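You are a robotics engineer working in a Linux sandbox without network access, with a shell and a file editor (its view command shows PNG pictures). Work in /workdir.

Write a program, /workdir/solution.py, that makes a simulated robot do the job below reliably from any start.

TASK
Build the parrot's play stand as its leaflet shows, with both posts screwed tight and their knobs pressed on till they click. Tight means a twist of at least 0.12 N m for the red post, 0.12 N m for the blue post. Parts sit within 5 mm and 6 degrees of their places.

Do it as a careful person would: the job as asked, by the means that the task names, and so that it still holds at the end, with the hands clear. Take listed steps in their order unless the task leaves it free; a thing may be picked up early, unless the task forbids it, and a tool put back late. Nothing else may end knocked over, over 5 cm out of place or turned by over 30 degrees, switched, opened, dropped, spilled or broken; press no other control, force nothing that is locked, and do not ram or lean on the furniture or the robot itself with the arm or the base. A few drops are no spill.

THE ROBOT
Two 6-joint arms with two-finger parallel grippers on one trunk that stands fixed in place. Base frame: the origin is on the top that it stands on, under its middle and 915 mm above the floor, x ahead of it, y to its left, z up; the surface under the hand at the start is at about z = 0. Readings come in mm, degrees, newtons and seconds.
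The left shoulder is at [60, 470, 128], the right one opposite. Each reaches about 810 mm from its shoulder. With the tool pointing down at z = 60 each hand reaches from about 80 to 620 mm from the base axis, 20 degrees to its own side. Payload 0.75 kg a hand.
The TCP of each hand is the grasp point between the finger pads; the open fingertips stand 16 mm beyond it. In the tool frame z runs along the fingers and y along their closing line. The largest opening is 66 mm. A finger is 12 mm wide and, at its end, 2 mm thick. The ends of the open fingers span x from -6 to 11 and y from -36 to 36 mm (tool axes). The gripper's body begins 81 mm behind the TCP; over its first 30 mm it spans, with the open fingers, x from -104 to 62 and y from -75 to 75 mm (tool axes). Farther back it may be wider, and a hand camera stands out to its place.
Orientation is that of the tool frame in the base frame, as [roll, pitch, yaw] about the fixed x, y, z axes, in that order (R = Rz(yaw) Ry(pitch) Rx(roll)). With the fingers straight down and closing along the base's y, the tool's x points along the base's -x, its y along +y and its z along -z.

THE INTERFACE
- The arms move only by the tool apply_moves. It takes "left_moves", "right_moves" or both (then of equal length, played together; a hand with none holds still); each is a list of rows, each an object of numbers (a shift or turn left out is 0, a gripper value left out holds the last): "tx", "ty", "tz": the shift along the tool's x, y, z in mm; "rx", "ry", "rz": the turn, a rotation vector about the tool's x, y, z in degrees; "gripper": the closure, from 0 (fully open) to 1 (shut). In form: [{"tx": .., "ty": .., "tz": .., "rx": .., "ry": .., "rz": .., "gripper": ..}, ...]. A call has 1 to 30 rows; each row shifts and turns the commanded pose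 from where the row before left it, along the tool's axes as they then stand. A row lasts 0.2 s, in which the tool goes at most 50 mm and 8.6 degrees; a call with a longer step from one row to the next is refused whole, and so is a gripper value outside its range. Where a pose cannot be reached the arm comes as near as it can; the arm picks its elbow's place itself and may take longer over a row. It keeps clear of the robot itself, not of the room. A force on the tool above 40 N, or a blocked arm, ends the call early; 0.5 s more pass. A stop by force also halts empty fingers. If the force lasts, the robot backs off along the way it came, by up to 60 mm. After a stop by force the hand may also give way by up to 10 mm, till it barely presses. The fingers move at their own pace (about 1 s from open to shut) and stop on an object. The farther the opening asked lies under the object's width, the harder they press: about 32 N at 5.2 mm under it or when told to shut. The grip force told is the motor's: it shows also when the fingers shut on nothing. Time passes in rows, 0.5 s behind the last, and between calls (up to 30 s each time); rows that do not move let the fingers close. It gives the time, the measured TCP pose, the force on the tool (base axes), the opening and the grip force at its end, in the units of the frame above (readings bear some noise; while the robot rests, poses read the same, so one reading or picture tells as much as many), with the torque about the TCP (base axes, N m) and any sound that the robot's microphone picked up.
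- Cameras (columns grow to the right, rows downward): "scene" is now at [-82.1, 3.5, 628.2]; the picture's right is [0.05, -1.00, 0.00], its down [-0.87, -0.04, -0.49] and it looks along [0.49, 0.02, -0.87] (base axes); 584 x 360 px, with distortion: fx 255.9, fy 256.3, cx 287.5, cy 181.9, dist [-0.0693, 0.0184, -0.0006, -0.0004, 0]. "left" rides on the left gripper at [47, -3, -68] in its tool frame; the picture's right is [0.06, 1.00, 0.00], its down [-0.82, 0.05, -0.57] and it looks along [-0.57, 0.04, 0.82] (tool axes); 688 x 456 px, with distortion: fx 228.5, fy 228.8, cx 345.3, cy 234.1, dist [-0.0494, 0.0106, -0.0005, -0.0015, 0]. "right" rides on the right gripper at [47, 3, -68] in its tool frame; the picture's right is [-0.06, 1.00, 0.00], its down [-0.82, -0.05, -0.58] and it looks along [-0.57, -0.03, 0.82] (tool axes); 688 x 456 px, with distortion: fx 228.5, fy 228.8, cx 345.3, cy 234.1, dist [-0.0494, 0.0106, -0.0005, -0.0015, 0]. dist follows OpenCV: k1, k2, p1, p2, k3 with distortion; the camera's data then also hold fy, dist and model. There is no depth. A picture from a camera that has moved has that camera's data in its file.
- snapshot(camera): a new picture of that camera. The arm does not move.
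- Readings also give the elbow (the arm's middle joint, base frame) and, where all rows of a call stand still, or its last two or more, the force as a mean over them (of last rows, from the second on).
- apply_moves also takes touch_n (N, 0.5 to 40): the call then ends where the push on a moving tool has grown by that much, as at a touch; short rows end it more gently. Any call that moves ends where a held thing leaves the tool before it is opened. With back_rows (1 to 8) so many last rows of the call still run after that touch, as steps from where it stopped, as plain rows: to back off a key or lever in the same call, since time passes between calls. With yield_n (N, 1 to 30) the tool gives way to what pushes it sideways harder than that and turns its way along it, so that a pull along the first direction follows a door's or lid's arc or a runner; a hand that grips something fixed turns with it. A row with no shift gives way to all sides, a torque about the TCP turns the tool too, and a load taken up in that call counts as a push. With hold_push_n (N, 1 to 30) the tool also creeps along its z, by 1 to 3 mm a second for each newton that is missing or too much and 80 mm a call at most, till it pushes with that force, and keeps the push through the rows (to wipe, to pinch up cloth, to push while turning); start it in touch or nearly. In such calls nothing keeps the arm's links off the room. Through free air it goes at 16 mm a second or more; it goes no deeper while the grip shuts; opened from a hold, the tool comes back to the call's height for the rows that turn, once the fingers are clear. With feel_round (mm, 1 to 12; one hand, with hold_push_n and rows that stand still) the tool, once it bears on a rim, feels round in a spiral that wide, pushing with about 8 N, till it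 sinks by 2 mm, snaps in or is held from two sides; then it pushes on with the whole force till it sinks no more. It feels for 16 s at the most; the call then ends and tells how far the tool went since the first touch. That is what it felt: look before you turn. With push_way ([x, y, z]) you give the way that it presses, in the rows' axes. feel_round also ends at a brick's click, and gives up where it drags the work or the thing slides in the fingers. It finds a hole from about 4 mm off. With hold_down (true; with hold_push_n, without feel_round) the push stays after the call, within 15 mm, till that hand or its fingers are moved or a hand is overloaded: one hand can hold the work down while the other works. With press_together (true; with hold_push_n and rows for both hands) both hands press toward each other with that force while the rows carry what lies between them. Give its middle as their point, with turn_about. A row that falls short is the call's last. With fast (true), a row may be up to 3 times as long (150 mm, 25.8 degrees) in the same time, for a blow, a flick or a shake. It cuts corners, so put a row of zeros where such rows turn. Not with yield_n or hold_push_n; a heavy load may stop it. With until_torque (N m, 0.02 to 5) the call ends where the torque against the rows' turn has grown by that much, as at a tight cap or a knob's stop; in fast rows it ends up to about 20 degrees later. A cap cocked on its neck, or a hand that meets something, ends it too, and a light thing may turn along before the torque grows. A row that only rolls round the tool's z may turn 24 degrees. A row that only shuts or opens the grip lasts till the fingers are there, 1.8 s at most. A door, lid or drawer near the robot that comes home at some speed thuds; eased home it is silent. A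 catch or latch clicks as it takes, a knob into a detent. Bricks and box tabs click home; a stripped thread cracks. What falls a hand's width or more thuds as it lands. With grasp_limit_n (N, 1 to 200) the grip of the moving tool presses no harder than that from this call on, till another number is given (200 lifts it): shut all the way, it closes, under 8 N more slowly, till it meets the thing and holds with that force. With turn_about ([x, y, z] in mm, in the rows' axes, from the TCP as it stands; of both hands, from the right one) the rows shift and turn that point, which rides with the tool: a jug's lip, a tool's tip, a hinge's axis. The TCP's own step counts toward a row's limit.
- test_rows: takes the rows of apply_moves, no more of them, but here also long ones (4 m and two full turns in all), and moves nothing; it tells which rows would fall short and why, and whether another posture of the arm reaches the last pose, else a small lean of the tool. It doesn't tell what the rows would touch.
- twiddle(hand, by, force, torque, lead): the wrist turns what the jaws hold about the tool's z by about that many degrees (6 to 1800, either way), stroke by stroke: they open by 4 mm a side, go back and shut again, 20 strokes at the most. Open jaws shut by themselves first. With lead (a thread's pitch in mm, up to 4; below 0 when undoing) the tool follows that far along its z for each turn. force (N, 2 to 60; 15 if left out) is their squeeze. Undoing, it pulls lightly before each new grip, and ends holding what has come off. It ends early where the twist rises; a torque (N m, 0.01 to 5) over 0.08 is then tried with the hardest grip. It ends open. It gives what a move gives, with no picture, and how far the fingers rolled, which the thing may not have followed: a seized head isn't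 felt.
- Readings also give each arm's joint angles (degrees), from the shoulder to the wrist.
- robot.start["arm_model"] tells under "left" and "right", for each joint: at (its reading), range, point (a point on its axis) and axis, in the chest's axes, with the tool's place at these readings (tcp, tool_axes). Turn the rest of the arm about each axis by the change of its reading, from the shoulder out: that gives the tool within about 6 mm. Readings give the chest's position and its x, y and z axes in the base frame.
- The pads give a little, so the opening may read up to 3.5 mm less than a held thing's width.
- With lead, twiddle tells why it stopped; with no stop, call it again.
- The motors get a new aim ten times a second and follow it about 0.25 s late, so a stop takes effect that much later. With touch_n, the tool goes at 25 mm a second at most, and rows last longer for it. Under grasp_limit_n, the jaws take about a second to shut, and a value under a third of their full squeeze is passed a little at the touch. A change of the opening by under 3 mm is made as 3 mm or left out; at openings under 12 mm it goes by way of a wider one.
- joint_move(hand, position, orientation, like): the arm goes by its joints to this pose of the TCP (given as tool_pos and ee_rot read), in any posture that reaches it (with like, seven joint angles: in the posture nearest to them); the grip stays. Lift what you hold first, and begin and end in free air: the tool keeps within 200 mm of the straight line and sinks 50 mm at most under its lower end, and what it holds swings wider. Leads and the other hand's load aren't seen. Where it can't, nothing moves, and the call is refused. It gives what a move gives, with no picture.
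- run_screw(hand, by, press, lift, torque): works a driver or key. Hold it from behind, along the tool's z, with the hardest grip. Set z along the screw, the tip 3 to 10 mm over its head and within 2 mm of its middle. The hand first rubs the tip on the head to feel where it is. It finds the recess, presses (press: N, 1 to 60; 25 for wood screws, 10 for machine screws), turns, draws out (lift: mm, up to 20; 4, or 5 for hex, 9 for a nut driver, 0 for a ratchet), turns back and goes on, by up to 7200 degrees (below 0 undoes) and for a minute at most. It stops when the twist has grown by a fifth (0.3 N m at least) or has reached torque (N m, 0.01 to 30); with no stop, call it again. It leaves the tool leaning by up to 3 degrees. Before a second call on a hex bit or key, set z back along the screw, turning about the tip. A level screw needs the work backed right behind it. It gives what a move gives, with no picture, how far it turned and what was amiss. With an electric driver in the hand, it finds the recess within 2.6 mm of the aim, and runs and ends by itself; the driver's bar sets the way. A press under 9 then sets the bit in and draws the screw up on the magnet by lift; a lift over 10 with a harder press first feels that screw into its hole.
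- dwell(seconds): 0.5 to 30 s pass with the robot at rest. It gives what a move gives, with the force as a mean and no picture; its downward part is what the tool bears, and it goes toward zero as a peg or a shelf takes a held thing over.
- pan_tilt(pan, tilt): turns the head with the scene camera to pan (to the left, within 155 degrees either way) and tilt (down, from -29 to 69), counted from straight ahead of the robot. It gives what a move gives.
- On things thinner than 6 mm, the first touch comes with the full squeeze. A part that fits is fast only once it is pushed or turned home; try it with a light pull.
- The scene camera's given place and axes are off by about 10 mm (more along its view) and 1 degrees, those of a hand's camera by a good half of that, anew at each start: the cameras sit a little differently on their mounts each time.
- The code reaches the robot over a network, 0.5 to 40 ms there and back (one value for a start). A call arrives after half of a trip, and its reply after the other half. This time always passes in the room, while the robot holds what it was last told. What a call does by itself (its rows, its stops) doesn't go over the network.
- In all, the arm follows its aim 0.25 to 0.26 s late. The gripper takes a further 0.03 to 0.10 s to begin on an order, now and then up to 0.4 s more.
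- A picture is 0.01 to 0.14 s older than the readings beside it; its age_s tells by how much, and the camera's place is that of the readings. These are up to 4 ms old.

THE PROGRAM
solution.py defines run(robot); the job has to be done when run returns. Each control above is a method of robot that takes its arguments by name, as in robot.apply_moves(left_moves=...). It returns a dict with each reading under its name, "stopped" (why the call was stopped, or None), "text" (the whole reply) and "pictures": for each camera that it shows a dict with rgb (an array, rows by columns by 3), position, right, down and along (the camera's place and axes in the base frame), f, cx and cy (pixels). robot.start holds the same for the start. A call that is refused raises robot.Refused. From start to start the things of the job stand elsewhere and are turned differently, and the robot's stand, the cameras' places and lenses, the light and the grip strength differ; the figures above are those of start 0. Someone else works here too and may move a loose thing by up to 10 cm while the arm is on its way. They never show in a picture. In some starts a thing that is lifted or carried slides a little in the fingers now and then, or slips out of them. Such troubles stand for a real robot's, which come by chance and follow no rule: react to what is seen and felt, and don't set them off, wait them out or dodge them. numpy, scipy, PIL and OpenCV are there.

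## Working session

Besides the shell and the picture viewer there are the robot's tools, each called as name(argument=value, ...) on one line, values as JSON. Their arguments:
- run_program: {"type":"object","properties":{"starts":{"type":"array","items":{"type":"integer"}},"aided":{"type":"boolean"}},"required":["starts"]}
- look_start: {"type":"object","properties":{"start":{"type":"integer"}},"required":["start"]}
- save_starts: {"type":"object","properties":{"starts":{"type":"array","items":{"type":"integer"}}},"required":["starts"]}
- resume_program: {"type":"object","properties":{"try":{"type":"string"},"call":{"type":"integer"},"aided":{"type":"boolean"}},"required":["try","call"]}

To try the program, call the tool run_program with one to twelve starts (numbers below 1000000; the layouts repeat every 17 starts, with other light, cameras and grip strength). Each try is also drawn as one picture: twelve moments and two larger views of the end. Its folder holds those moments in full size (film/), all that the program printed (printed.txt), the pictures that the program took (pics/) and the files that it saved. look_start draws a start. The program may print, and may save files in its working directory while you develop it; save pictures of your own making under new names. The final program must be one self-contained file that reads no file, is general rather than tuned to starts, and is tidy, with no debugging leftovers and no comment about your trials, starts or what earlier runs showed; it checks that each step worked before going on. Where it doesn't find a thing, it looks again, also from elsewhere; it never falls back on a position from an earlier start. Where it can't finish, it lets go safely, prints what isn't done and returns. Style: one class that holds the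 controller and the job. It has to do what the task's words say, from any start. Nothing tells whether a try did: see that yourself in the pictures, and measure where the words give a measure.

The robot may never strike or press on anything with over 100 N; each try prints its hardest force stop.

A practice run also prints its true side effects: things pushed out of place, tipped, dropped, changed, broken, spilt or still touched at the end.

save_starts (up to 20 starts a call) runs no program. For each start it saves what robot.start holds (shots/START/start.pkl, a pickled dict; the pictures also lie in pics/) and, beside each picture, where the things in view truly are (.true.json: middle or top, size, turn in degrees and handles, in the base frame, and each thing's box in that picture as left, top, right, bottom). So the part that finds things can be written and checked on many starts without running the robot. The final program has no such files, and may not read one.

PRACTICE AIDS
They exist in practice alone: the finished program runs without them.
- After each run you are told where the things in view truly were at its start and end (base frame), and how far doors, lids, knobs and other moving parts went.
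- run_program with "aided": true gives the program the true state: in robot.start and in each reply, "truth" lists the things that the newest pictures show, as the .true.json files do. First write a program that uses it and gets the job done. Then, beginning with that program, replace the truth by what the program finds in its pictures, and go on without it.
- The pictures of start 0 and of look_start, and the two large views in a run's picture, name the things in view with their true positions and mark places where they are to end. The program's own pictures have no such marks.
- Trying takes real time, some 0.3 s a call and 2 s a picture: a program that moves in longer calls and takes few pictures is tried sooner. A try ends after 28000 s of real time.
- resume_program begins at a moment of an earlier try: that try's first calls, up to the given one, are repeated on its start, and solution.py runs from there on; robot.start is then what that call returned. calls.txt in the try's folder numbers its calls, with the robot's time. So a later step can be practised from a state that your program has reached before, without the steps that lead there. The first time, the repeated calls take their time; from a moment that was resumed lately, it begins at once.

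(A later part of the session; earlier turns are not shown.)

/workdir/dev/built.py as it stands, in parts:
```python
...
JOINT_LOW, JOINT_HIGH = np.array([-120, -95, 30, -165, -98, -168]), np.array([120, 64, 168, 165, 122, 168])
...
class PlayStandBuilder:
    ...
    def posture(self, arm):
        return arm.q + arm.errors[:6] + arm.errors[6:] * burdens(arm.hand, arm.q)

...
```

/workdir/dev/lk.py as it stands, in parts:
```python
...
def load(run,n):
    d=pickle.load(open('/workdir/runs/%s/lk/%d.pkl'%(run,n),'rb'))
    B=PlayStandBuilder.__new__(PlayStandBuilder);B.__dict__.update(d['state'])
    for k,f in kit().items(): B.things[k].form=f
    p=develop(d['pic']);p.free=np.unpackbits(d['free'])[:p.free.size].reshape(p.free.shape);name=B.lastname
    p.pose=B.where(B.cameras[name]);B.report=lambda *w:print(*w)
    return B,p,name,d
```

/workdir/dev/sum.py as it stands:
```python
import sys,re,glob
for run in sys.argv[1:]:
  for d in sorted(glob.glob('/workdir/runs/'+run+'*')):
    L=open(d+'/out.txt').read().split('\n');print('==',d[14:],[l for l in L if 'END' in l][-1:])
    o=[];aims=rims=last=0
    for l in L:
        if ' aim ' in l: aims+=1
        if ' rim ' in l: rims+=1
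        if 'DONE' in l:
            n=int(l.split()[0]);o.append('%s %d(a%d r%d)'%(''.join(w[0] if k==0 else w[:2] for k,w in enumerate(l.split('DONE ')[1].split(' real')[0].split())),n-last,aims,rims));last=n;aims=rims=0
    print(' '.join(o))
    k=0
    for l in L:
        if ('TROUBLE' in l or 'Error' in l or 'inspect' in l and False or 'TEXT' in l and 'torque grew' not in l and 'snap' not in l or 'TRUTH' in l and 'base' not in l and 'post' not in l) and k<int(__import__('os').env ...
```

```bash
cd /workdir; cat src/b_shapes.py src/c_parts.py; cat dev/dev_solution.py dev/hooks.py dev/final.py dev/build.py dev/ed.py
```

```text
# ---------------------------------------------------------------- shapes
# A shape lists what of a thing can be seen (edges, rods, a ball), the room it takes up (solids), and the paint to
# look for when searching for it (probes).  An edge is a set of points, each with its tangent and the normals of the
# two faces that meet there; a painted edge lies within one face.

HUES = ('wood', 'red', 'blue', 'green', 'yellow', 'orange', 'dark', 'steel', 'finger')
STEP = 3.0


def edge(points, tangents, first, second, hue, painted=False, step=STEP):
    rows = np.zeros((len(points), 15))
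    rows[:, 0:3], rows[:, 3:6], rows[:, 6:9], rows[:, 9:12] = points, tangents, first, second
    rows[:, 12:] = HUES.index(hue), step, painted
    return rows


def spread(a, b, step=STEP):
    a, b = np.asarray(a, float), np.asarray(b, float)
    count = max(2, round(length(b - a) / step))
    return a + np.outer((np.arange(count) + 1) / (count + 1), b - a)


def line(a, b, first, second, hue, painted=False, step=STEP):
    return edge(spread(a, b, step), unit(np.subtract(b, a)), first, second, hue, painted, step)


def spokes(count, axis=Z):
    """So many directions all round an axis."""
    u = unit(cross(axis, Y if abs(axis[1]) < 0.9 else X))
    angles = np.linspace(0, 2 * np.pi, count, endpoint=False)
    return np.outer(np.cos(angles), u) + np.outer(np.sin(angles), cross(axis, u))


def circle(centre, axis, radius, hue, painted=False, side=1, step=2.5, bevel=(0, 0)):
    """A rim whose flat face looks along axis; side is -1 where the thing lies outside the circle."""
    out = spokes(max(12, round(6.3 * radius / step)), axis)
    return edge(centre + radius * out, cross(axis, out), unit(axis + bevel[0] * side * out),
                unit(side * out + bevel[1] * axis), hue, painted, step)


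def outline(corners, normal, hue, painted=False, step=STEP):
    """The edges of a flat face whose corners run anticlockwise about its normal."""
    corners = np.asarray(corners, float)
    return np.vstack([line(a, b, normal, unit(cross(b - a, normal)), hue, painted, step)
                      for a, b in zip(corners, np.roll(corners, -1, 0))])


def prism(corners, rise, hue, step=STEP):
    """The edges of a face (corners anticlockwise about rise) that is drawn out by rise."""
    corners, up = np.asarray(corners, float), unit(rise)
    rows = [outline(corners + rise, up, hue, step=step), outline(corners[::-1], -up, hue, step=step)]
    for a, b, c in zip(np.roll(corners, 1, 0), corners, np.roll(corners, -1, 0)):
        if cross(b - a, c - b) @ up > 0:
            rows.append(line(b, b + rise, unit(cross(b - a, up)), unit(cross(c - b, up)), hue, step=step))
    return np.vstack(rows)


def rectangle(x0, x1, y0, y1, z):
    return [(x0, y0, z), (x1, y0, z), (x1, y1, z), (x0, y1, z)]


def rod(a, b, radius, hue):
    points = spread(a, b)
    rows = np.zeros((len(points), 9))
    rows[:, 0:3], rows[:, 3:6], rows[:, 6:] = points, unit(np.subtract(b, a)), (radius, HUES.index(hue), STEP)
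    return rows


def box(x0, x1, y0, y1, z0, z1, round_about=None):
    """A solid: a box, or the cylinder in it about the given axis (0, 1 or 2)."""
    low, high = np.array([x0, y0, z0], float), np.array([x1, y1, z1], float)
    return Record(middle=(low + high) / 2, half=(high - low) / 2, axis=round_about)


def drum(radius, z0, z1, x=0.0, y=0.0):
    return box(x - radius, x + radius, y - radius, y + radius, z0, z1, 2)


def lattice(xs, ys, zs):
    return np.stack(np.meshgrid(xs, ys, zs, indexing='ij'), -1).reshape(-1, 3).astype(float)


def beads(solid, most=8.0):
    """Spheres (x, y, z, radius) that fill a solid."""
    radius = min(most, solid.half.min())
    reach = solid.half - radius
    points = lattice(*[np.linspace(-r, r, int(np.ceil(2 * r / max(1.5 * radius, 9))) + 1) for r in reach])
    if solid.axis is not None:
        across = np.arange(3) != solid.axis
        points[:, across] /= np.maximum(length(points[:, across]) / max(reach[across][0], 1e-6), 1)[:, None]
    return np.c_[points + solid.middle, np.full(len(points), radius)]


def moved_spheres(t, spheres):
    centres = apply(t, spheres[:, :3])
    return np.concatenate([centres, np.broadcast_to(spheres[:, 3:], centres.shape[:-1] + (1,))], -1)


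def sphere_gaps(spheres, others):
    """The distance from each sphere to the nearest of the others."""
    squares = (spheres[..., :3] ** 2).sum(-1)[..., None] + (others[:, :3] ** 2).sum(-1) - 2 * spheres[..., :3] @ others[:, :3].T
    return (np.sqrt(np.maximum(squares, 0)) - spheres[..., 3:] - others[:, 3]).min(-1)


def shape(edges=(), rods=(), ball=None, solids=(), probes=(), period=0, rest=0.0, falls=()):
    """period is the turn about z after which it looks the same (0: any), rest the height of its origin on a top.

    falls are the other poses in which it may come to lie on a top.
    """
    corners = np.array([solid.middle + sign * solid.half for solid in solids for sign in (-1, 1)] or [np.zeros(3)])
    middle, half = (corners.max(0) + corners.min(0)) / 2, np.ptp(corners, axis=0) / 2
    return Record(edges=np.vstack([np.zeros((0, 15)), *edges]), rods=np.vstack([np.zeros((0, 9)), *rods]), ball=ball,
                  solids=solids, beads=np.vstack([np.zeros((0, 4)), *map(beads, solids)]), middle=middle, half=half,
                  radius=length(half) + 2, probes=probes, period=period, lies=[pose(rest * Z), *falls])


def turnable(form, place):
    """Whether a turn about the vertical shows on a shape in that pose."""
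    return bool(form.period or abs(place[2, 2]) < 0.9)


def contour(form, eye):
    """The points of a shape that can show as an edge from eye: rows of point, tangent, outward way, hue, spacing."""
    e = form.edges
    sight = unit(eye - e[:, 0:3])
    first, second = (sight * e[:, 6:9]).sum(1), (sight * e[:, 9:12]).sum(1)
    painted = e[:, 14] > 0
    out = np.where(painted[:, None], e[:, 9:12], e[:, 6:9] + e[:, 9:12])
    rows = [np.c_[e[:, 0:6], out, e[:, 12:14]][np.where(painted, first > 0.15, first * second < 0)]]
    r = form.rods
    across = eye - r[:, 0:3]
    across -= (across * r[:, 3:6]).sum(1, keepdims=True) * r[:, 3:6]
    cos = r[:, 6] / np.maximum(length(across), 1e-6)
    r, across, cos = r[cos < 0.9], unit(across[cos < 0.9]), cos[cos < 0.9, None]
    for sign in (1, -1):
        out = cos * across + sign * np.sqrt(1 - cos ** 2) * cross(r[:, 3:6], across)
        rows.append(np.c_[r[:, 0:3] + r[:, 6:7] * out, r[:, 3:6], out, r[:, 7:9]])
    if form.ball:
        middle, radius, hue = form.ball
        way = unit(eye - middle)
        cos = min(radius / length(eye - middle), 0.9)
        rim = circle(middle + radius * cos * way, way, radius * np.sqrt(1 - cos ** 2), hue, step=2.0)
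        rows.append(np.c_[rim[:, 0:6], rim[:, 9:14]][rim[:, 2] > 1.0])
    return np.vstack(rows)


def hides(solid, eye, points, margins):
    """Which of the points lie behind the solid, grown by their margins, as seen from eye."""
    start, way, half = eye - solid.middle, points - eye, np.maximum(solid.half + margins[:, None], 0.1)
    way = np.where(np.abs(way) < 1e-9, 1e-9, way)
    a, b = (-half - start) / way, (half - start) / way
    enter, leave = np.minimum(a, b), np.maximum(a, b)
    if solid.axis is not None:
        i, j = [k for k in range(3) if k != solid.axis]
        square = way[:, i] ** 2 + way[:, j] ** 2
        middle = -(start[i] * way[:, i] + start[j] * way[:, j]) / square
        chord = middle ** 2 - (start[i] ** 2 + start[j] ** 2 - half[:, i] ** 2) / square
        root = np.sqrt(np.maximum(chord, 0))
        enter[:, i], leave[:, i] = middle - root, np.where(chord > 0, middle + root, -1)
    enter, leave = enter.max(1), leave.min(1)
    return (enter < leave) & (enter < 1 - (2.0 + 2 * np.maximum(margins, 0)) / length(way)) & (leave > 0)


def behind_spheres(spheres, eye, points):
    """For each of the points, whether any sphere (x, y, z, radius) stands between it and eye."""
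    centres = spheres[:, :3] - eye
    along = unit(points - eye) @ centres.T
    return (((centres ** 2).sum(1) - along ** 2 < spheres[:, 3] ** 2) & (along > 0)
            & (along < length(points - eye)[:, None])).any(1)


def distance_to(solid, points):
    """The distance of the points from the solid, below zero inside it."""
    d = np.abs(points - solid.middle)
    if solid.axis is None:
        d = d - solid.half
    else:
        i, j = [k for k in range(3) if k != solid.axis]
        d = np.stack([np.hypot(d[..., i], d[..., j]) - solid.half[i], d[..., solid.axis] - solid.half[solid.axis]], -1)
    return length(np.maximum(d, 0)) + np.minimum(d.max(-1), 0)


# ---------------------------------------------------------------- the kit

TRAY_FLOOR, TRAY_RIM, BASE_TOP = 5.0, 13.0, 26.0
POST_X, POST_Y, STUD, SHOULDER, POST_LENGTH = 108.0, 72.0, 14.0, 174.0, 205.0
SLOT_X, SLOT_Y, SLOT_DEPTH = 45.0, -30.0, 16.0
CUP_X, CUP_Y = 100.0, -55.0
STAIRS = [(-52.5 + 35 * k, 50.0 + 28 * k) for k in range(4)]  # middle and top of each step of a ladder side
NOTCH_DEPTH, PEG = 12.0, 4.4
BOTH = (-1, 1)


def base_shape():
    edges = [prism(rectangle(-140, 140, -110, 110, 0), BASE_TOP * Z, 'wood', 5.0)]
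    probes = [(lattice((-125, -65, -20, 20, 65, 125), (-98, -5, 25), [BASE_TOP]), 'wood', 1.0),
              (spokes(24) * [190, 160, 0] + BASE_TOP * Z, 'wood', -0.3)]
    for sign, hue in zip(BOTH, ('red', 'blue')):
        disc = np.array([sign * POST_X, POST_Y, BASE_TOP])
        edges += [circle(disc, Z, 28.7, hue, True),
                  outline(rectangle(sign * SLOT_X - 4.35, sign * SLOT_X + 4.35, SLOT_Y - 70.4, SLOT_Y + 70.4, BASE_TOP),
                          Z, 'dark', True)]
        probes += [(disc + 21 * spokes(8), hue, 1.0), (disc + 37 * spokes(8), hue, -0.5)]
    return shape(edges, solids=[box(-140, 140, -110, 110, 0, BASE_TOP),
                                *[drum(29, BASE_TOP, BASE_TOP + 8.5, sign * CUP_X, CUP_Y) for sign in BOTH]],
                 probes=probes, period=360)


def post_shape(hue):
    """The origin is the tip of the threaded stud."""
    heights = np.linspace(35, 165, 6)
    return shape([circle(SHOULDER * Z, Z, 11, hue), circle(STUD * Z, -Z, 11, hue), circle(POST_LENGTH * Z, Z, 5, 'wood')],
                 [rod((STUD + 8) * Z, SHOULDER * Z, 11, hue), rod(SHOULDER * Z, (POST_LENGTH - 1) * Z, 5, 'wood')],
                 solids=[drum(3, 0, STUD), drum(11, STUD, SHOULDER), drum(5, SHOULDER, POST_LENGTH)],
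                 probes=[(lattice((-4, 4), (-4, 4), heights), hue, 1.0), (lattice((-14, 14), (-14, 14), heights), hue, -0.4),
                         (lattice([0], [0], (0, 200)), hue, -0.3), (lattice([0], [0], (182, 190, 198)), 'wood', 0.1)],
                 rest=3.0, falls=[pose((-94, 0, 11)) @ about(1, 90)])


def ring_shape(hue):
    edges = [circle(13.7 * Z, Z, 12, hue, side=-1)]
    for top, way in ((16, Z), (0, -Z)):
        edges += [circle(top * Z - 2.3 * way, way, 24, hue, bevel=(1, 0)), circle(top * Z, way, 21.7, hue, bevel=(0, 1))]
    return shape(edges, [rod(2 * Z, 14 * Z, 24, hue)], solids=[drum(6, 0.5, 15.5, *17.5 * way[:2]) for way in spokes(12)],
                 probes=[(18 * spokes(12) + 14 * Z, hue, 1.0), (35 * spokes(12) + 9 * Z, hue, -0.7)])


def knob_shape(hue):
    return shape(ball=(11.9 * Z, 15.7, hue), solids=[drum(14.5, 6.5, 17.5), drum(10.5, 0, 23.5)],
                 probes=[(9 * spokes(8) + 12 * Z, hue, 1.0), (25 * spokes(12) + 12 * Z, hue, -2.0)])


def perch_shape():
    ends = [(sign * POST_X - 12, sign * POST_X + 12) for sign in BOTH]
    along = np.linspace(-114, 114, 14)
    return shape([*[prism(rectangle(*end, -12, 12, 0), 18 * Z, 'wood') for end in ends],
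                  *[circle(np.array([sign * POST_X, 0, 18]), Z, 5.5, 'dark', True, step=2) for sign in BOTH]],
                 [rod((-96, 0, 9), (96, 0, 9), 9, 'wood')],
                 solids=[box(-96, 96, -9, 9, 0, 18, 0), *[box(*end, -12, 12, 0, 18) for end in ends]],
                 probes=[(lattice(along, (-4, 4), [10]), 'wood', 1.0), (lattice(along, (-19, 19), [10]), 'wood', -1.0),
                         (lattice((-130, 130), [0], [10]), 'wood', -0.3)], period=180)


def side_shape():
    """A ladder side stands across x, with its tall end toward +y."""
    corners, solids, inside, outside = [(-70, 0), (70, 0)], [], [], [(0, -80, 25), (0, 80, 25), (0, 80, 105)]
    for middle, top in STAIRS[::-1]:
        floor = top - NOTCH_DEPTH
        corners += [(middle + 17.5, top), (middle + 5.1, top), (middle + 5.1, floor), (middle - 5.1, floor),
                    (middle - 5.1, top), (middle - 17.5, top)]
        solids += [box(-4, 4, middle - 17.5, middle + 17.5, 0, floor), box(-4, 4, middle - 17.5, middle - 5.1, floor - 5, top),
                   box(-4, 4, middle + 5.1, middle + 17.5, floor - 5, top)]
        inside += [(0, middle + shift, height) for shift in (-11, 11) for height in (15, top - 5)]
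        outside += [(0, middle - 5, top + 15), (-12, middle, 0), (12, middle, 0)]
    edges = prism([(-4, y, z) for y, z in corners], 8 * X, 'orange')
    return shape([edges[(edges[:, 2] > 12) | (np.abs(edges[:, 1]) > 45)]], solids=solids, period=360,
                 probes=[(np.array(inside, float), 'orange', 1.0), (np.array(outside, float), 'orange', -0.8)])


def rung_shape():
    """The origin is the middle of the rung, which lies along x."""
    along = np.linspace(-35, 35, 6)
    return shape([circle(sign * end * X, sign * X, radius, 'wood', step=2) for sign in BOTH for end, radius in ((39, 7.5), (55, PEG))],
                 [rod(-39 * X, 39 * X, 7.5, 'wood'), *[rod(sign * 39 * X, sign * 55 * X, PEG, 'wood') for sign in BOTH]],
                 solids=[box(-39, 39, -7.5, 7.5, -7.5, 7.5, 0), box(-55, 55, -PEG, PEG, -PEG, PEG, 0)],
                 probes=[(lattice(along, (-3, 3), [0]), 'wood', 0.75), (lattice((-49, 49), [0], [0]), 'wood', 0.25),
                         (lattice(along, (-15, 15), [0]), 'wood', -1.0), (lattice((-64, 64), [0], [0]), 'wood', -0.5)],
                 period=180, rest=7.3)


def cup_shape():
    return shape([circle(35 * Z, Z, 27.5, 'steel', True)], solids=[drum(22, 0, 18), drum(26, 18, 34)],
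                 probes=[(27.5 * way[None] + 35 * Z, 'rim %d' % (k % 12), 1 / 24) for k, way in enumerate(spokes(24))])


def finger_shape(opening):
    """The edges of the fingers that their own camera sees, in the tool's frame."""
    lines = (((7, 0, 16), (-2.4, 0, 15.9), (0, -1, 0.3)), ((-2.4, 0, 15.9), (-28.86, 7.25, -55), (-0.3, -1, 0)),
             ((7.84, 2.43, 14), (15.29, 19.91, -25), (1, 1, 0)))
    return shape([line((a + opening / 2 * Y) * [1, sign, 1], (b + opening / 2 * Y) * [1, sign, 1], (0.3, 0, -1),
                       np.multiply(out, [1, sign, 1]), 'finger', True, 2.0) for a, b, out in lines for sign in BOTH])


def kit():
    """The shape of each thing by its name, in the order in which they are best searched for."""
    return {'base': base_shape(), 'red post': post_shape('red'), 'blue post': post_shape('blue'),
            'red knob': knob_shape('red'), 'blue knob': knob_shape('blue'),
            'yellow ring': ring_shape('yellow'), 'green ring': ring_shape('green'), 'perch': perch_shape(),
            **{f'side {k}': side_shape() for k in (1, 2)}, **{f'rung {k}': rung_shape() for k in (1, 2, 3, 4)},
            **{f'cup {k}': cup_shape() for k in (1, 2)}}
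import sys; sys.path.insert(0,'/workdir/dev')
from hooks import *
def run(robot):
    B=Dev(robot);B.limit=1100;B.most_troubles=4
    B.guarded(B.run)
"""Dev wrapper: logs calls, saves overlays and checkpoints."""
from core import *
import built,traceback
class Spy:
    def __init__(s,robot,B): s.r=robot;s.B=B;s.start=robot.start;s.Refused=robot.Refused;s.calls=0;s.seen={};s.last=robot.start;s.truth=robot.start.get('truth');s.robot0=s.truth or []
    def __getattr__(s,name):
        f=getattr(s.r,name)
        def g(**kw):
            if s.calls>=getattr(s.B,'limit',1e9): raise RuntimeError('call limit')
            s.calls+=1;r=f(**kw)
            if r.get('truth'):
                s.truth=r['truth']
                held=[a.held.kind for a in s.B.arms.values() if a.held] if hasattr(s.B,'arms') else []
                for t in s.truth:
                    c=np.array(t['centre']);old=s.seen.setdefault(t['name'],[])
                    if not any(length(c-o)<4.5 for o in old):
                        if old and len(old)>=sum(u['name']==t['name'] for u in s.robot0) and not any(h in t['name'] for h in held): s.B.report('   TRUTH',t['name'],c,t['yaw'],t['tilt'])
                        old.append(c)
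            if name not in('snapshot','test_rows'):
                s.last=r;extra=[l for l in r['text'].split('\n') if l and not l.startswith(('left_','right_','clock','chest','head','stops so far')) and 'joints allow' not in l]
                if extra: s.B.report('   TEXT',name,' | '.join(extra))
            return r
        return g
class Dev(PlayStandBuilder):
    keep=True
    def __init__(s,robot,resume=None):
        s.out=open('out.txt','w');s.t0=time.time();s.n=0;s.moves=[];s.verbose=True
        os.makedirs('ov',exist_ok=True);os.makedirs('lk',exist_ok=True);os.makedirs('cp',exist_ok=True)
        if resume:
            d=pickle.load(open(resume,'rb'));s.__dict__.update(d['state']);s.robot=Spy(robot,s);s.robot.calls=d['calls'];s.reading=robot.start
            for n,f in kit().items():
                t=s.things[n];t.form=f;t.style=STYLES.get(t.kind)
                if t.style: t.ends=t.style.ends
            for a in s.arms.values(): a.__dict__.setdefault('bias',np.zeros(6))
        else: super().__init__(Spy(robot,s))
    def report(s,*w):
        print('%4d %5.0f'%(s.robot.calls,s.reading.get('clock',0)),*[round(x,2) if isinstance(x,float) else x for x in w],file=s.out,flush=True)
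    def dump(s,path,picture):
        forms={t.name:t.form for t in s.things.values()}
        for t in s.things.values(): t.form=None
        st={k:v for k,v in s.__dict__.items() if k not in('out','robot','t0','reading','moves','lastdata','limit','most_troubles')}
        pickle.dump(dict(state=st,pic=s.lastdata,free=np.packbits(picture.free),truth=s.robot.truth),open(path,'wb'))
        for t in s.things.values(): t.form=forms[t.name]
    def take_picture(s,name,data=None):
        s.lastdata=data or s.robot.snapshot(camera=name)['pictures'][name];s.lastname=name
        return super().take_picture(name,s.lastdata)
    def checkpoint(s,tag=''):
        st={k:v for k,v in s.__dict__.items() if k not in('out','robot','t0','reading','moves','lastdata','limit','most_troubles')}
        pickle.dump(dict(state=st,calls=s.robot.calls),open('cp/%d.pkl'%s.robot.calls,'wb'));s.report('CHECKPOINT',tag,'real %.0f'%(time.time()-s.t0))
        if tag=='trouble':
            s.most_troubles=getattr(s,'most_troubles',99)-1
            if s.most_troubles<=0: raise RuntimeError('trouble limit')
    def look(s,name,picture=None):
        cam=s.cameras[name];picture=picture or s.take_picture(name);p0=s.where(cam)
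        if s.keep: s.dump('lk/%d.pkl'%s.robot.calls,picture)
        super().look(name,picture)
        if s.verbose: s.report('  look',name,gap(p0,s.where(cam)),' '.join('%s:%d/%d'%(t.name[0]+t.name.split()[-1][0],100*t.share,t.shown) for t in s.known() if t.shown>(5 if s.verbose==2 else 20) and (s.verbose==2 or t is s.base or t.parent or t.share<.4)))
        cv2.imwrite('ov/%04d_%s.jpg'%(s.robot.calls,name),overlay(s,picture,name,1.5,label='%d %s'%(s.robot.calls,name)),[cv2.IMWRITE_JPEG_QUALITY,90])
        return picture
    def track(s,arm,postures,free=True,**o):
        q0=arm.q.copy();r=super().track(arm,postures,free,**o)
        s.moves.append((arm.hand,q0,[s.as_told(arm,q) for q in postures[-4:]],arm.q.copy(),free,r,len(postures),s.robot.calls))
        return r
    def errors(s):
        if not s.robot.truth: return
        TR=truth_poses(s.robot.truth);o=[]
        for t in s.known():
            c=[v for k,v in TR.items() if k==t.name or t.name[-1].isdigit() and k[:3]==t.name[:3]]
            if c: P=s.where(t);Q=min(c,key=lambda Q:length(Q[:3,3]-P[:3,3]));o.append('%s %s'%(t.name,(P[:3,3]-Q[:3,3]).round().astype(int)))
        s.report('ERR',' '.join(o))
    def guarded(s,f):
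        try: f()
        except Exception: s.report(traceback.format_exc());print(traceback.format_exc()[-120:])
        pickle.dump(s.moves,open('moves.pkl','wb'));s.report('END real %.0f'%(time.time()-s.t0))
"""Writes the self-contained program (no reports, no checkpoints) to the given path."""
import re,sys
sys.path.insert(0,'/workdir/dev')
from build import build
s=build()
s=re.sub(r"\n    def report\(self.*\n.*\n","",s)
out=[]
for l in s.split('\n'):
    if re.match(r"\s*self\.(report|checkpoint)\(",l):
        if out[-1].rstrip().endswith(':'): out.append(re.match(r"\s*",l).group()+'pass')
        continue
    out.append(l)
s='\n'.join(out).rstrip()+'\n\n\ndef run(robot):\n    PlayStandBuilder(robot).run()\n'
open(sys.argv[1],'w').write(s);compile(s,'s','exec')
import glob
def build():
    s=''.join(open(f).read() for f in sorted(glob.glob('/workdir/src/[a-z]_*.py')))
    open('/workdir/dev/built.py','w').write(s)
    return s
if __name__=='__main__': build()
def sub(f,a,b):
    import glob
    f=glob.glob('/workdir/src/'+f+'*')[0];s=open(f).read(); assert s.count(a)==1,(f,s.count(a),a); open(f,'w').write(s.replace(a,b))
def method(f,name,text):
    """Replaces a method or function by text (empty: removes it)."""
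    import glob,re
    f=glob.glob('/workdir/src/'+f+'*')[0];s=open(f).read()
    m=re.search(r'^( *)def %s\('%name,s,re.M) if not re.search(r'^(    |)def %s\('%name,s,re.M) else re.search(r'^(    |)def %s\('%name,s,re.M)
    ind=len(m.group(1));e=re.search(r'\n+(?= {0,%d}[^ \n])|\n*\Z'%ind,s[m.end():])
    open(f,'w').write(s[:m.start()]+text.strip('\n')+s[m.end()+e.start():] if text else s[:m.start()]+s[m.end()+e.end():])
```

```bash
cd /workdir; ls runs | tail -20; K=10 python3 dev/sum.py 042 | cut -c1-230 | head -70
```

```text
030_start1
031_start1
032_start1
033_start1
034_start1
035_start1
036_start0
036_start12
036_start2
036_start4
039_start2
039_start4
040_start4
041_start4
042_start17
042_start29
042_start3
042_start5
042_start6
042_start7
== 042_start17 [' 730   927 END real 1278']
rpo 99(a2 r2) bpo 81(a5 r2) yri 46(a4 r3) gri 44(a3 r3) p 41(a4 r2) rkn 78(a3 r2) bkn 45(a2 r2) s1 52(a3 r9) s2 75(a6 r13) r1 25(a2 r2) r2 24(a2 r3) r3 28(a3 r2) r4 26(a3 r2) c1 31(a2 r3) c2 28(a2 r2)
  73   112    TEXT apply_moves stopped in row 30 (right hand): the held thing left the tool; the commanded pose is now the measured one
  74   122 TROUBLE stopped in row 30 (right hand): the held thing left the tool; the commanded pose is now the measured one
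 324   425 TROUBLE the red knob cannot be put there as it is held
 330   438 TROUBLE the left arm cannot reach
== 042_start29 [' 883  1345 END real 1935']
rpo 95(a3 r2) bpo 78(a2 r2) yri 67(a8 r4) gri 55(a6 r4) p 29(a2 r2) rkn 43(a2 r2) bkn 50(a4 r2) s1 101(a14 r13) s2 41(a2 r5) r1 25(a3 r2) r2 24(a3 r2) r3 26(a2 r3) r4 28(a4 r2)
 696   809 TROUBLE the right hand does not get where it should
 724   853    TEXT apply_moves right hand out of reach, approached as far as the arm can: row 4 (row 4: the arm can't take that pose from this posture
 727   854    TEXT apply_moves right hand out of reach, approached as far as the arm can: row 1 (row 1: the arm can't take that pose from this posture
 728   856    TEXT apply_moves right hand out of reach, approached as far as the arm can: row 2 (row 2: the arm can't take that pose from this posture
 883  1345 TROUBLE the right arm cannot reach
 883  1345 TROUBLE the right arm cannot reach
 883  1345 TROUBLE the right arm cannot reach
    if s.most_troubles<=0: raise RuntimeError('trouble limit')
RuntimeError: trouble limit
== 042_start3 [' 298   393 END real 591']
rpo 102(a3 r2) bpo 86(a5 r2) yri 53(a4 r5)
 273   364    TEXT apply_moves right hand out of reach, approached as far as the arm can: row 2 (row 2: the arm would meet the other arm; short by 5.0
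 276   366    TEXT apply_moves right hand out of reach, approached as far as the arm can: row 4 (row 4: the arm would meet the other arm; short by 4.0
 279   367    TEXT apply_moves right hand out of reach, approached as far as the arm can: row 19 (row 19: the arm would meet the other arm; short by 5
 280   372    TEXT apply_moves right hand out of reach, approached as far as the arm can: row 1 (row 1: the arm would meet the other arm; short by 5.0
 284   379    TEXT apply_moves right hand out of reach, approached as far as the arm can: row 2 (row 2: the arm would meet the other arm; short by 5.0
 286   380 TROUBLE the green ring does not go all the way down
 289   383    TEXT apply_moves right hand out of reach, approached as far as the arm can: row 3 (row 3: joint 5 at its end (1 is at the shoulder); sho
 290   384    TEXT apply_moves right hand out of reach, approached as far as the arm can: row 1 (row 1: joint 5 at its end (1 is at the shoulder); sho
 294   389    TEXT apply_moves right hand out of reach, approached as far as the arm can: row 1 (row 1: joint 5 at its end (1 is at the shoulder); sho
 298   393 TROUBLE the right arm cannot reach
== 042_start5 [' 707   940 END real 1277']
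rpo 98(a2 r2) bpo 79(a2 r2) yri 54(a5 r5) gri 77(a5 r3) p 36(a3 r2) rkn 55(a3 r5) bkn 69(a2 r3) s1 34(a2 r4) s2 44(a4 r5) r1 24(a2 r2) r2 24(a2 r3) r3 26(a2 r2) r4 25(a3 r3) c1 25(a2 r2) c2 30(a2 r2)
 235   333    TRUTH green chew ring [256. 206.  13.] -88.0 0
 237   335    TRUTH green chew ring [307. 225.  13.] -93.0 0
 241   340 TROUBLE the fingers have missed the green ring
 397   525    TRUTH red knob [338.  18. 218.] -147.0 0
== 042_start6 [' 108   180 END real 229']

  24    42 TROUBLE the red post has slipped out of the fingers
  30    54    TEXT apply_moves heard: thud
  58   110 TROUBLE the red post is nowhere to be seen
  67   130    TEXT apply_moves right hand out of reach, approached as far as the arm can: row 1 (row 1: the arm is stretched; short by 11.0 mm and 1.0
  69   131    TEXT apply_moves right hand out of reach, approached as far as the arm can: row 3 (row 3: the arm is stretched; short by 12.0 mm and 1.0
  73   137    TEXT apply_moves right hand out of reach, approached as far as the arm can: row 5 (row 5: the arm would meet the robot's body; short by 
  74   139    TEXT apply_moves right hand out of reach, approached as far as the arm can: row 3 (row 3: the arm would meet the robot's body; short by 
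  77   143    TEXT apply_moves right hand out of reach, approached as far as the arm can: row 1 (row 1: the arm would meet the robot's body; short by 
  81   149    TEXT apply_moves right hand out of reach, approached as far as the arm can: row 2 (row 2: the arm would meet the robot's body; short by 
  85   157    TEXT apply_moves right hand out of reach, approached as far as the arm can: row 1 (row 1: the arm would meet the robot's body; short by 
== 042_start7 [' 752   938 END real 1319']
rpo 101(a2 r2) bpo 72(a3 r2) yri 48(a5 r3) gri 57(a4 r6) p 36(a3 r3) rkn 48(a2 r3) bkn 69(a3 r3) s1 41(a3 r4) s2 54(a6 r5) r1 30(a3 r2) r2 32(a3 r3) r3 33(a5 r2) r4 49(a7 r5) c1 23(a2 r2) c2 52(a2 r3)
 233   317    TRUTH green chew ring [232. 204.  13.] -114.0 0
 654   806 TROUBLE the rung 4 does not go all the way down
```

```bash
cd /workdir; grep -h "out of reach" runs/042_start*/out.txt | cut -c1-520 | awk 'NR%3==1' | head -14; sed -n 1,60p runs/042_start6/out.txt | cut -c1-200 | grep -v cand | head -70
```

```text
 724   853    TEXT apply_moves right hand out of reach, approached as far as the arm can: row 4 (row 4: the arm can't take that pose from this posture; short by 4.0 mm and 1.0 degrees)
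 273   364    TEXT apply_moves right hand out of reach, approached as far as the arm can: row 2 (row 2: the arm would meet the other arm; short by 5.0 mm and 0.0 degrees)
 280   372    TEXT apply_moves right hand out of reach, approached as far as the arm can: row 1 (row 1: the arm would meet the other arm; short by 5.0 mm and 0.0 degrees)
 290   384    TEXT apply_moves right hand out of reach, approached as far as the arm can: row 1 (row 1: joint 5 at its end (1 is at the shoulder); short by 34.0 mm and 1.0 degrees)
  69   131    TEXT apply_moves right hand out of reach, approached as far as the arm can: row 3 (row 3: the arm is stretched; short by 12.0 mm and 1.0 degrees)
  77   143    TEXT apply_moves right hand out of reach, approached as far as the arm can: row 1 (row 1: the arm would meet the robot's body; short by 48.0 mm and 6.0 degrees)
  87   158    TEXT apply_moves right hand out of reach, approached as far as the arm can: row 1 (row 1: the arm would meet the robot's body; short by 45.0 mm and 4.0 degrees)
  93   162    TEXT apply_moves right hand out of reach, approached as far as the arm can: row 1 (row 1: the arm would meet the robot's body; short by 46.0 mm and 5.0 degrees)
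  97   165    TEXT apply_moves right hand out of reach, approached as far as the arm can: row 1 (row 1: the arm would meet the robot's body; short by 18.0 mm and 3.0 degrees)
 104   171    TEXT apply_moves right hand out of reach, approached as far as the arm can: row 1 (row 1: the arm is stretched; short by 38.0 mm and 7.0 degrees)
   7    12   look left [-0.15 -0.03 -0.16 -0.04 -0.02 -0.01] bb:93/351
   9    16   look left [ 0.43  0.58  0.72  0.01 -0.05 -0.49] bb:92/129
  12    22   look right [ 0.01  0.12  0.1  -0.02 -0.03  0.01] bb:94/347
  14    26   look right [-1.33  0.59  0.8   0.08 -0.1  -0.07] bb:94/403
  15    29 CHECKPOINT survey real 38
  16    29   look scene [-0.42 -0.34 -0.67  0.04 -0.06 -0.  ] bb:93/319
  16    29 scene bb:93/319 rp:94/61 bp:96/57 rk:100/17 bk:100/17 yr:95/23 gr:100/33 pp:85/108 s1:92/71 s2:89/65 r1:94/45 r2:98/44 r3:94/44 r4:73/43 c1:73/33 c2:71/32
  16    29 way red post 2.36 left [-0.92  0.   55.07]
  18    34   look left [-1.67 -1.52 -2.57 -0.25  0.9  -0.32] bb:41/37
  18    34 at hand 0.96 147.84
  18    34   miss [-1.37  0.56 -1.42  0.38  0.02  0.73 -2.95] 1.48
  20    36   look left [ 0.25 -0.07  0.32 -0.09  0.   -0.03] bb:38/37
  20    36   miss [-0.28 -0.27 -0.28 -0.26 -0.36  0.57 -0.9 ] 0.39
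  22    39   look left [-0.48  0.28 -0.55  0.07  0.09  0.04] bb:51/30
  22    39   miss [ 0.69  0.71  0.69  0.71  0.28  0.26 -0.29] 0.99
  23    41 gripped red post 19.8 26.8
  24    42 TROUBLE the red post has slipped out of the fingers
  24    42 CHECKPOINT trouble real 58
  26    43    TRUTH red post [284. 511. 371.] 22.0 32
  28    51   look right [-0.41  0.31 -0.77 -0.18 -0.07  0.03] bb:97/430
  30    54    TRUTH red post [368. 530.  11.] -78.0 90
  30    54    TEXT apply_moves heard: thud
  32    58   look left [-0.75 -0.48  0.11 -0.03 -0.09 -0.17] bb:93/128
  35    66   look right [ 1.7  -1.73 -1.82 -0.31  0.13 -0.03] 
  37    72   look scene [ 0.1   0.18 -0.04 -0.01  0.   -0.  ] bb:93/319
  39    75   look left [ 0.32  0.35  0.04 -0.04  0.1  -0.05] bb:94/130
  41    78   look left [-0.4  -0.06 -0.34 -0.04 -0.04  0.03] bb:100/216
  43    81   look left [ 0.24  1.02 -0.89  0.    0.25 -0.04] bb:90/257
  45    84   look left [ 0.24  0.04 -0.11  0.02  0.05 -0.06] bb:90/244
```

```bash
cd /workdir; cat src/d_vision.py
```

```text
# ---------------------------------------------------------------- pictures

# Hue angle (from, to) and saturation (from, to) of each paint in the plane of log(R/G) and log(G/B).
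PAINTS = {'wood': (42, 88, 0.1, 0.66), 'red': (-16, 11, 0.45, 9), 'blue': (-142, -98, 0.3, 9),
          'green': (112, 158, 0.28, 9), 'yellow': (69, 100, 0.47, 9), 'orange': (20, 54, 0.5, 9)}


def ramp(value, middle, width):
    return np.clip((value - middle) / width + 0.5, 0, 1)


def camera_pose(data):
    return pose(data['position'], Rotation.from_matrix(np.array([data['right'], data['down'], data['along']]).T).as_matrix())


def develop(data):
    """A picture with its lens, its camera's pose as read, and its colours set against the white."""
    rgb = np.asarray(data['rgb'], np.float32)
    soft = cv2.GaussianBlur(rgb, (0, 0), 0.7)
    log = np.log(soft + 10)
    a, b = log[..., 0] - log[..., 1], log[..., 1] - log[..., 2]
    pale = (soft.min(2) > 100) & (soft.max(2) < 252)
    white = np.zeros(2)
    for reach in (0.2, 0.12, 0.08):
        near = pale & (np.hypot(a - white[0], b - white[1]) < reach)
        if near.sum() > 1500:
            white = np.array([np.median(a[near]), np.median(b[near])])
    a, b = a - white[0], b - white[1]
    return Record(rgb=soft, light=log.mean(2), hue=np.degrees(np.arctan2(b, a)), strength=np.hypot(a, b),
                  focal=np.array([data['f'], data.get('fy', data['f'])]), centre=np.array([data['cx'], data['cy']]),
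                  lens=np.array(data.get('dist', np.zeros(5)), float), size=np.array(rgb.shape[1::-1]),
                  pose=camera_pose(data), free=np.ones(rgb.shape[:2], np.uint8), maps={})


def paint_map(picture, hue):
    """How much each pixel looks like that paint, from 0 to 1."""
    if hue not in picture.maps:
        a0, a1, s0, s1 = PAINTS[hue]
        picture.maps[hue] = (ramp(picture.hue, a0, 10) * ramp(picture.hue, a1, -10) * ramp(picture.strength, s0, 0.5 * s0)
                             * ramp(picture.strength, s1, -0.2) * ramp(picture.rgb.max(2), 45, 25)).astype(np.float32)
    return picture.maps[hue]


def project(picture, points):
    """The pixels of points in the camera's frame; what lies behind the camera comes out far off."""
    k1, k2, p1, p2, k3 = picture.lens
    depth = np.maximum(points[..., 2], 1e-3)
    x, y = np.clip(points[..., 0] / depth, -3, 3), np.clip(points[..., 1] / depth, -3, 3)
    r2 = x * x + y * y
    radial = 1 + np.minimum(r2, 4) * (k1 + np.minimum(r2, 4) * (k2 + np.minimum(r2, 4) * k3))
    return np.stack([x * radial + 2 * p1 * x * y + p2 * (r2 + 2 * x * x),
                     y * radial + p1 * (r2 + 2 * y * y) + 2 * p2 * x * y], -1) * picture.focal + picture.centre


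def pixels_of(picture, points):
    return project(picture, apply(inverse(picture.pose), points))


def sample(image, pixels):
    pixels = pixels.astype(np.float32)
    return cv2.remap(image, pixels[..., 0], pixels[..., 1], cv2.INTER_LINEAR, borderMode=cv2.BORDER_REPLICATE)


def in_view(picture, pixels, border=4):
    inside = ((pixels > border) & (pixels < picture.size - 1 - border)).all(-1)
    index = np.clip(np.rint(pixels), 0, picture.size - 1).astype(int)
    return inside & (picture.free[index[..., 1], index[..., 0]] > 0)


def blank_fingers(picture, mount, opening):
    """Marks the pixels that the camera's own fingers cover."""
    corners = np.array([(-38, 9.8, -80), (-2.4, 0, 16), (8, 0, 17), (8, 2.5, 15), (17, 23, -33), (20, 60, -37), (20, 120, -50)])
    covered = np.zeros_like(picture.free)
    for sign in BOTH:
        pixels = project(picture, apply(inverse(mount), (corners + opening / 2 * Y) * [1, sign, 1]))
        pixels = np.vstack([pixels, picture.centre + [sign * 900, 500], [pixels[0, 0], picture.centre[1] + 500]])
        cv2.fillPoly(covered, [np.rint(pixels).astype(np.int32)], 1)
    picture.free[cv2.dilate(covered, np.ones((7, 7))) > 0] = 0


def visible_marks(picture, scene, spheres):
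    """The contour points of the things in scene, a list of (shape, pose), that nothing hides."""
    eye = picture.pose[:3, 3]
    rows = []
    for owner, (form, place) in enumerate(scene):
        c = contour(form, apply(inverse(place), eye))
        rows.append(np.c_[apply(place, c[:, 0:3]), c[:, 3:6] @ place[:3, :3].T, c[:, 6:9] @ place[:3, :3].T, c[:, 9:],
                          np.full(len(c), owner)])
    rows = np.vstack(rows)
    rows = rows[((rows[:, :3] - eye) @ picture.pose[:3, 2] > 12) & in_view(picture, pixels_of(picture, rows[:, :3]))]
    hidden = behind_spheres(spheres, eye, rows[:, :3])
    for owner, (form, place) in enumerate(scene):
        middle = apply(place, form.middle) - eye
        near = np.flatnonzero(~hidden & (length(cross(unit(rows[:, :3] - eye), middle)) < form.radius))
        back = inverse(place)
        for solid in form.solids if len(near) else ():
            hidden[near] |= hides(solid, apply(back, eye), apply(back, rows[near, :3]), np.where(rows[near, 11] == owner, -0.7, 0.6))
    rows = rows[~hidden]
    points = rows[:, :3]
    pixels = pixels_of(picture, points)
    slopes = np.stack([(pixels_of(picture, points + 0.1 * axis) - pixels) / 0.1 for axis in (X, Y, Z)], 2)
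    along, outward = (slopes @ rows[:, 3:6, None])[..., 0], (slopes @ rows[:, 6:9, None])[..., 0]
    normals = unit(along)[:, ::-1] * [1, -1]
    normals *= np.sign((outward * normals).sum(1, keepdims=True))
    return Record(points=points, pixels=pixels, normals=normals, slopes=(normals[:, :, None] * slopes).sum(1),
                  hues=rows[:, 9].astype(int), owners=rows[:, 11].astype(int),
                  weights=np.minimum(length(along) * rows[:, 10] / 2.5, 1.0))


def find_edges(picture, marks, reaches):
    """Searches across each mark, as far as its reach, for its edge: the offset in pixels and whether there was one."""
    offsets = np.arange(-np.ceil(reaches.max()) - 3, np.ceil(reaches.max()) + 3.1, 0.5)
    grid = marks.pixels[:, None] + offsets[:, None] * marks.normals[:, None]
    along = marks.normals[:, None, ::-1] * [1, -1]
    colours = (sample(picture.rgb, grid) + sample(picture.rgb, grid + along) + sample(picture.rgb, grid - along)) / 3
    slope = np.zeros(grid.shape[:2])
    slope[:, 1:-1] = length(colours[:, 2:] - colours[:, :-2])
    fits = np.zeros(grid.shape[:2])
    for index in np.unique(marks.hues):
        rows, hue = marks.hues == index, HUES[index]
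        values = sample(paint_map(picture, hue) if hue in PAINTS else picture.light, grid[rows])
        inner, outer = np.roll(values, 4, 1), np.roll(values, -4, 1)
        if hue in PAINTS:
            fits[rows] = inner * (1 - 0.7 * outer) * np.minimum(slope[rows] / 14, 1) * ramp(slope[rows], 40, 200)
        elif hue == 'steel':
            fits[rows] = np.minimum(slope[rows] / 60, 1)
        else:
            fits[rows] = np.minimum((outer - inner) / (1.2 if hue == 'dark' else 1.0), 1)
    peak = (slope >= np.roll(slope, 1, 1)) & (slope > np.roll(slope, -1, 1)) & (np.abs(offsets) <= reaches[:, None])
    fits *= peak & (fits > 0.1) & in_view(picture, grid, 2)
    best = np.argmax(fits * np.exp(-(offsets / reaches[:, None]) ** 2), 1)
    rows = np.arange(len(best))
    found = fits[rows, best] > 0
    best = np.clip(best, 1, len(offsets) - 2)
    left, middle, right = slope[rows, best - 1], slope[rows, best], slope[rows, best + 1]
    fine = np.clip(0.5 * (left - right) / np.minimum(left - 2 * middle + right, -1e-6), -0.5, 0.5)
    return offsets[best] + 0.5 * fine, found


def top_view(picture, hue, xs, ys, height):
    """What shows at each spot of a level: a paint, or for 'rim k' an edge across the k-th of twelve directions."""
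    pixels = pixels_of(picture, lattice(xs, ys, [height])).reshape(len(xs), len(ys), 2)
    seen = in_view(picture, pixels)
    if hue in PAINTS:
        return sample(paint_map(picture, hue), pixels) * seen
    down, right = np.gradient(cv2.GaussianBlur(sample(picture.light, pixels), (0, 0), 0.6), xs[1] - xs[0])
    way = spokes(24)[int(hue.split()[1])]
    across, along = np.abs(down * way[0] + right * way[1]), np.abs(down * way[1] - right * way[0])
    return cv2.dilate(np.clip((across - 1.5 * along) / 0.04, 0, 1).astype(np.float32), np.ones((2, 2))) * seen


def likely_places(picture, form, lie, floor, low, high, cell=2.0):
    """Where between the corners low and high a shape may lie so on a floor: (score up to 1, pose), best first."""
    lie = shifted(lie, floor * Z)
    rim = int(max(np.abs(apply(lie, points)[:, :2]).max() for points, _, _ in form.probes) * 1.5 / cell) + 1
    span = int(15 / cell)
    xs, ys = [np.arange(a - (rim + span) * cell, b + (rim + span) * cell, cell) for a, b in zip(low, high)]
    size = np.array([len(xs), len(ys)]) - 2 * rim
    best, best_yaw, views = np.full(size, -9.0), np.zeros(size), {}
    for yaw in np.arange(0, max(form.period if lie[2, 2] > 0.9 else 360 * turnable(form, lie), 1), 4.0):
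        score = np.zeros(size, np.float32)
        for points, hue, weight in form.probes:
            for x, y, z in apply(about(2, yaw) @ lie, points).round(1):
                if (hue, z) not in views:
                    views[hue, z] = top_view(picture, hue, xs, ys, z).astype(np.float32)
                i, j = rim + round(x / cell), rim + round(y / cell)
                score += np.float32(weight / len(points)) * views[hue, z][i:i + size[0], j:j + size[1]]
        best_yaw[score > best] = yaw
        best = np.maximum(best, score)
    best = best / sum(max(weight, 0) for _, _, weight in form.probes)
    smooth = cv2.GaussianBlur(best, (0, 0), 0.8)
    peaks = (smooth >= cv2.dilate(smooth, np.ones((2 * span + 1, 2 * span + 1)))) & (best > 0.2)
    peaks = np.argwhere(peaks[span:-span, span:-span]) + span
    return sorted(((best[i, j], flat(xs[i + rim], ys[j + rim], 0, best_yaw[i, j]) @ lie) for i, j in peaks),
                  key=lambda found: -found[0])
```

```bash
cd /workdir; cat dev/mv.py; cat dev/lk.py; python3 dev/mv.py 042_start6 58 76 | cut -c1-200; awk '$1>=58 && $1<=76' runs/042_start6/out.txt | grep -v cand | cut -c1-220
```

```text
import pickle,sys,numpy as np
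np.set_printoptions(precision=0,suppress=True,linewidth=170)
M=pickle.load(open('/workdir/runs/%s/moves.pkl'%sys.argv[1],'rb'))
for m in M:
    if int(sys.argv[2])<=m[7]<=int(sys.argv[3]): print(m[7],m[0],m[6],'from',m[1],'to',m[2][-1],'got',m[3],m[5] or '')
from core import *
import hooks
def load(run,n):
    d=pickle.load(open('/workdir/runs/%s/lk/%d.pkl'%(run,n),'rb'))
    B=PlayStandBuilder.__new__(PlayStandBuilder);B.__dict__.update(d['state'])
    for k,f in kit().items(): B.things[k].form=f
    p=develop(d['pic']);p.free=np.unpackbits(d['free'])[:p.free.size].reshape(p.free.shape);name=B.lastname
    p.pose=B.where(B.cameras[name]);B.report=lambda *w:print(*w)
    return B,p,name,d
59 right 22 from [ -43.  -51.  117.    1.  112. -150.] to [ 61.   6.  64.   1. 108.  -1.] got [ 62.   5.  65.   2. 108.  -1.] 
61 right 13 from [ 62.   5.  65.   2. 108.  -1.] to [ -7. -32. 100.   1.  90.  -1.] got [ -8. -32. 100.   1.  90.  -2.] 
62 left 9 from [  8. -32. 100.   4.  95.  -0.] to [-31. -15.  95.   4. 103.  -1.] got [-32. -16.  96.   4. 103.  -1.] 
64 left 9 from [-32. -16.  96.   4. 103.  -1.] to [  8. -32. 100.   4.  95.   0.] got [  8. -32. 100.   4.  95.   0.] 
65 right 22 from [ -8. -32. 100.   1.  90.  -2.] to [76. 48. 20. -6. 80. 13.] got [76. 50. 14. -6. 83. 12.] 
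67 right 22 from [76. 50. 14. -6. 83. 12.] to [ -7. -32. 100.   1.  89.  -1.] got [74. 50. 14. -6. 84. 12.] 
70 right 22 from [74. 50. 14. -6. 84. 12.] to [ -7. -32. 100.   1.  89.  -1.] got [84. 29. 61. -8. 57. 18.] 
71 left 9 from [  8. -32. 100.   4.  95.   0.] to [-26. -16.  96.   4. 103.   4.] got [-26. -16.  96.   4. 103.   4.] 
74 right 22 from [84. 29. 61. -8. 57. 18.] to [ -7. -32. 100.   1.  89.  -1.] got [ 99.  25.  79. -12.  43.  23.] 
75 left 8 from [-26. -16.  96.   4. 103.   4.] to [-51.   9.  67.   4. 107.  -5.] got [-51.  10.  66.   4. 107.  -5.] 
  58   110   look right [ 1.45 -3.8  -0.15  0.66  0.66  0.08] bb:98/117
  58   110 TROUBLE the red post is nowhere to be seen
  58   110 CHECKPOINT trouble real 144
  60   116   look right [ 0.34 -0.05  0.13  0.1  -0.09  0.01] bb:97/429
  63   122   look left [-0.54  0.13  0.51  0.02 -0.12 -0.06] bb:97/131
  66   130   look right [ 0.67 -1.66 -1.03 -0.06  0.12 -0.13] 
  67   130    TEXT apply_moves right hand out of reach, approached as far as the arm can: row 1 (row 1: the arm is stretched; short by 11.0 mm and 1.0 degrees)
  68   131   look scene [ 0.19  0.04  0.09 -0.01  0.02  0.  ] bb:92/240
  69   131    TEXT apply_moves right hand out of reach, approached as far as the arm can: row 3 (row 3: the arm is stretched; short by 12.0 mm and 1.0 degrees)
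  72   137   look left [ 0.43  0.18 -0.17 -0.03  0.02 -0.01] bb:96/127
  73   137    TEXT apply_moves right hand out of reach, approached as far as the arm can: row 5 (row 5: the arm would meet the robot's body; short by 47.0 mm and 5.0 degrees)
  74   139    TEXT apply_moves right hand out of reach, approached as far as the arm can: row 3 (row 3: the arm would meet the robot's body; short by 8.0 mm and 1.0 degrees)
  76   143   look left [-0.13 -0.03 -0.35 -0.08 -0.03  0.09] bb:100/219
```

```bash
cd /workdir/dev; cat > /tmp/t.py <<'E'
import sys;sys.path.insert(0,'/workdir/dev')
from lk import *
np.set_printoptions(precision=2,suppress=True,linewidth=170)
for n in (28,58,63,66):
    B,p,name,d=load('042_start6',n)
    a=B.arms['right'];print(n,a.errors,a.q,B.posture(a),JOINT_LOW)
E
python3 /tmp/t.py; grep -n "JOINT_LOW" ../src/*.py built.py
```

```text
28 [-0.67 -0.3   0.26 -1.5   2.05  1.5   0.    0.01  0.03 -0.   -0.    0.  ] [ 61.3   5.9  64.4   2.  107.8   0. ] [ 60.63   5.66  64.76   0.5  109.85   1.5 ] [-120  -95   30 -165  -98 -168]
58 [-0.79 -0.23 -0.06 -1.28  2.32  1.38  0.    0.04  0.04 -0.01  0.33  0.  ] [ -43.4  -50.9  117.3    1.3  111.8 -150.2] [ -44.19  -51.15  117.4     0.02  114.11 -148.82] [-120  -95   30 -165  -98 -168]
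63 [-0.71  0.21  0.   -1.39  2.33  1.42  0.    0.01  0.01 -0.    0.32  0.  ] [ -7.6 -32.   99.7   1.4  89.7  -1.8] [ -8.31 -31.77  99.75   0.01  92.14  -0.38] [-120  -95   30 -165  -98 -168]
66 [-0.72  0.2   0.01 -1.39  2.33  1.42  0.    0.01  0.01 -0.    0.32  0.  ] [75.7 50.4 13.9 -5.8 83.1 12.2] [74.98 50.75 13.96 -7.19 85.57 13.62] [-120  -95   30 -165  -98 -168]
../src/e_arm.py:9:JOINT_LOW, JOINT_HIGH = np.array([-120, -95, 30, -165, -98, -168]), np.array([120, 64, 168, 165, 122, 168])
../src/e_arm.py:49:    return np.nan_to_num(np.minimum(q - JOINT_LOW, JOINT_HIGH - q).min(-1), nan=-99)
built.py:591:JOINT_LOW, JOINT_HIGH = np.array([-120, -95, 30, -165, -98, -168]), np.array([120, 64, 168, 165, 122, 168])
built.py:631:    return np.nan_to_num(np.minimum(q - JOINT_LOW, JOINT_HIGH - q).min(-1), nan=-99)
```

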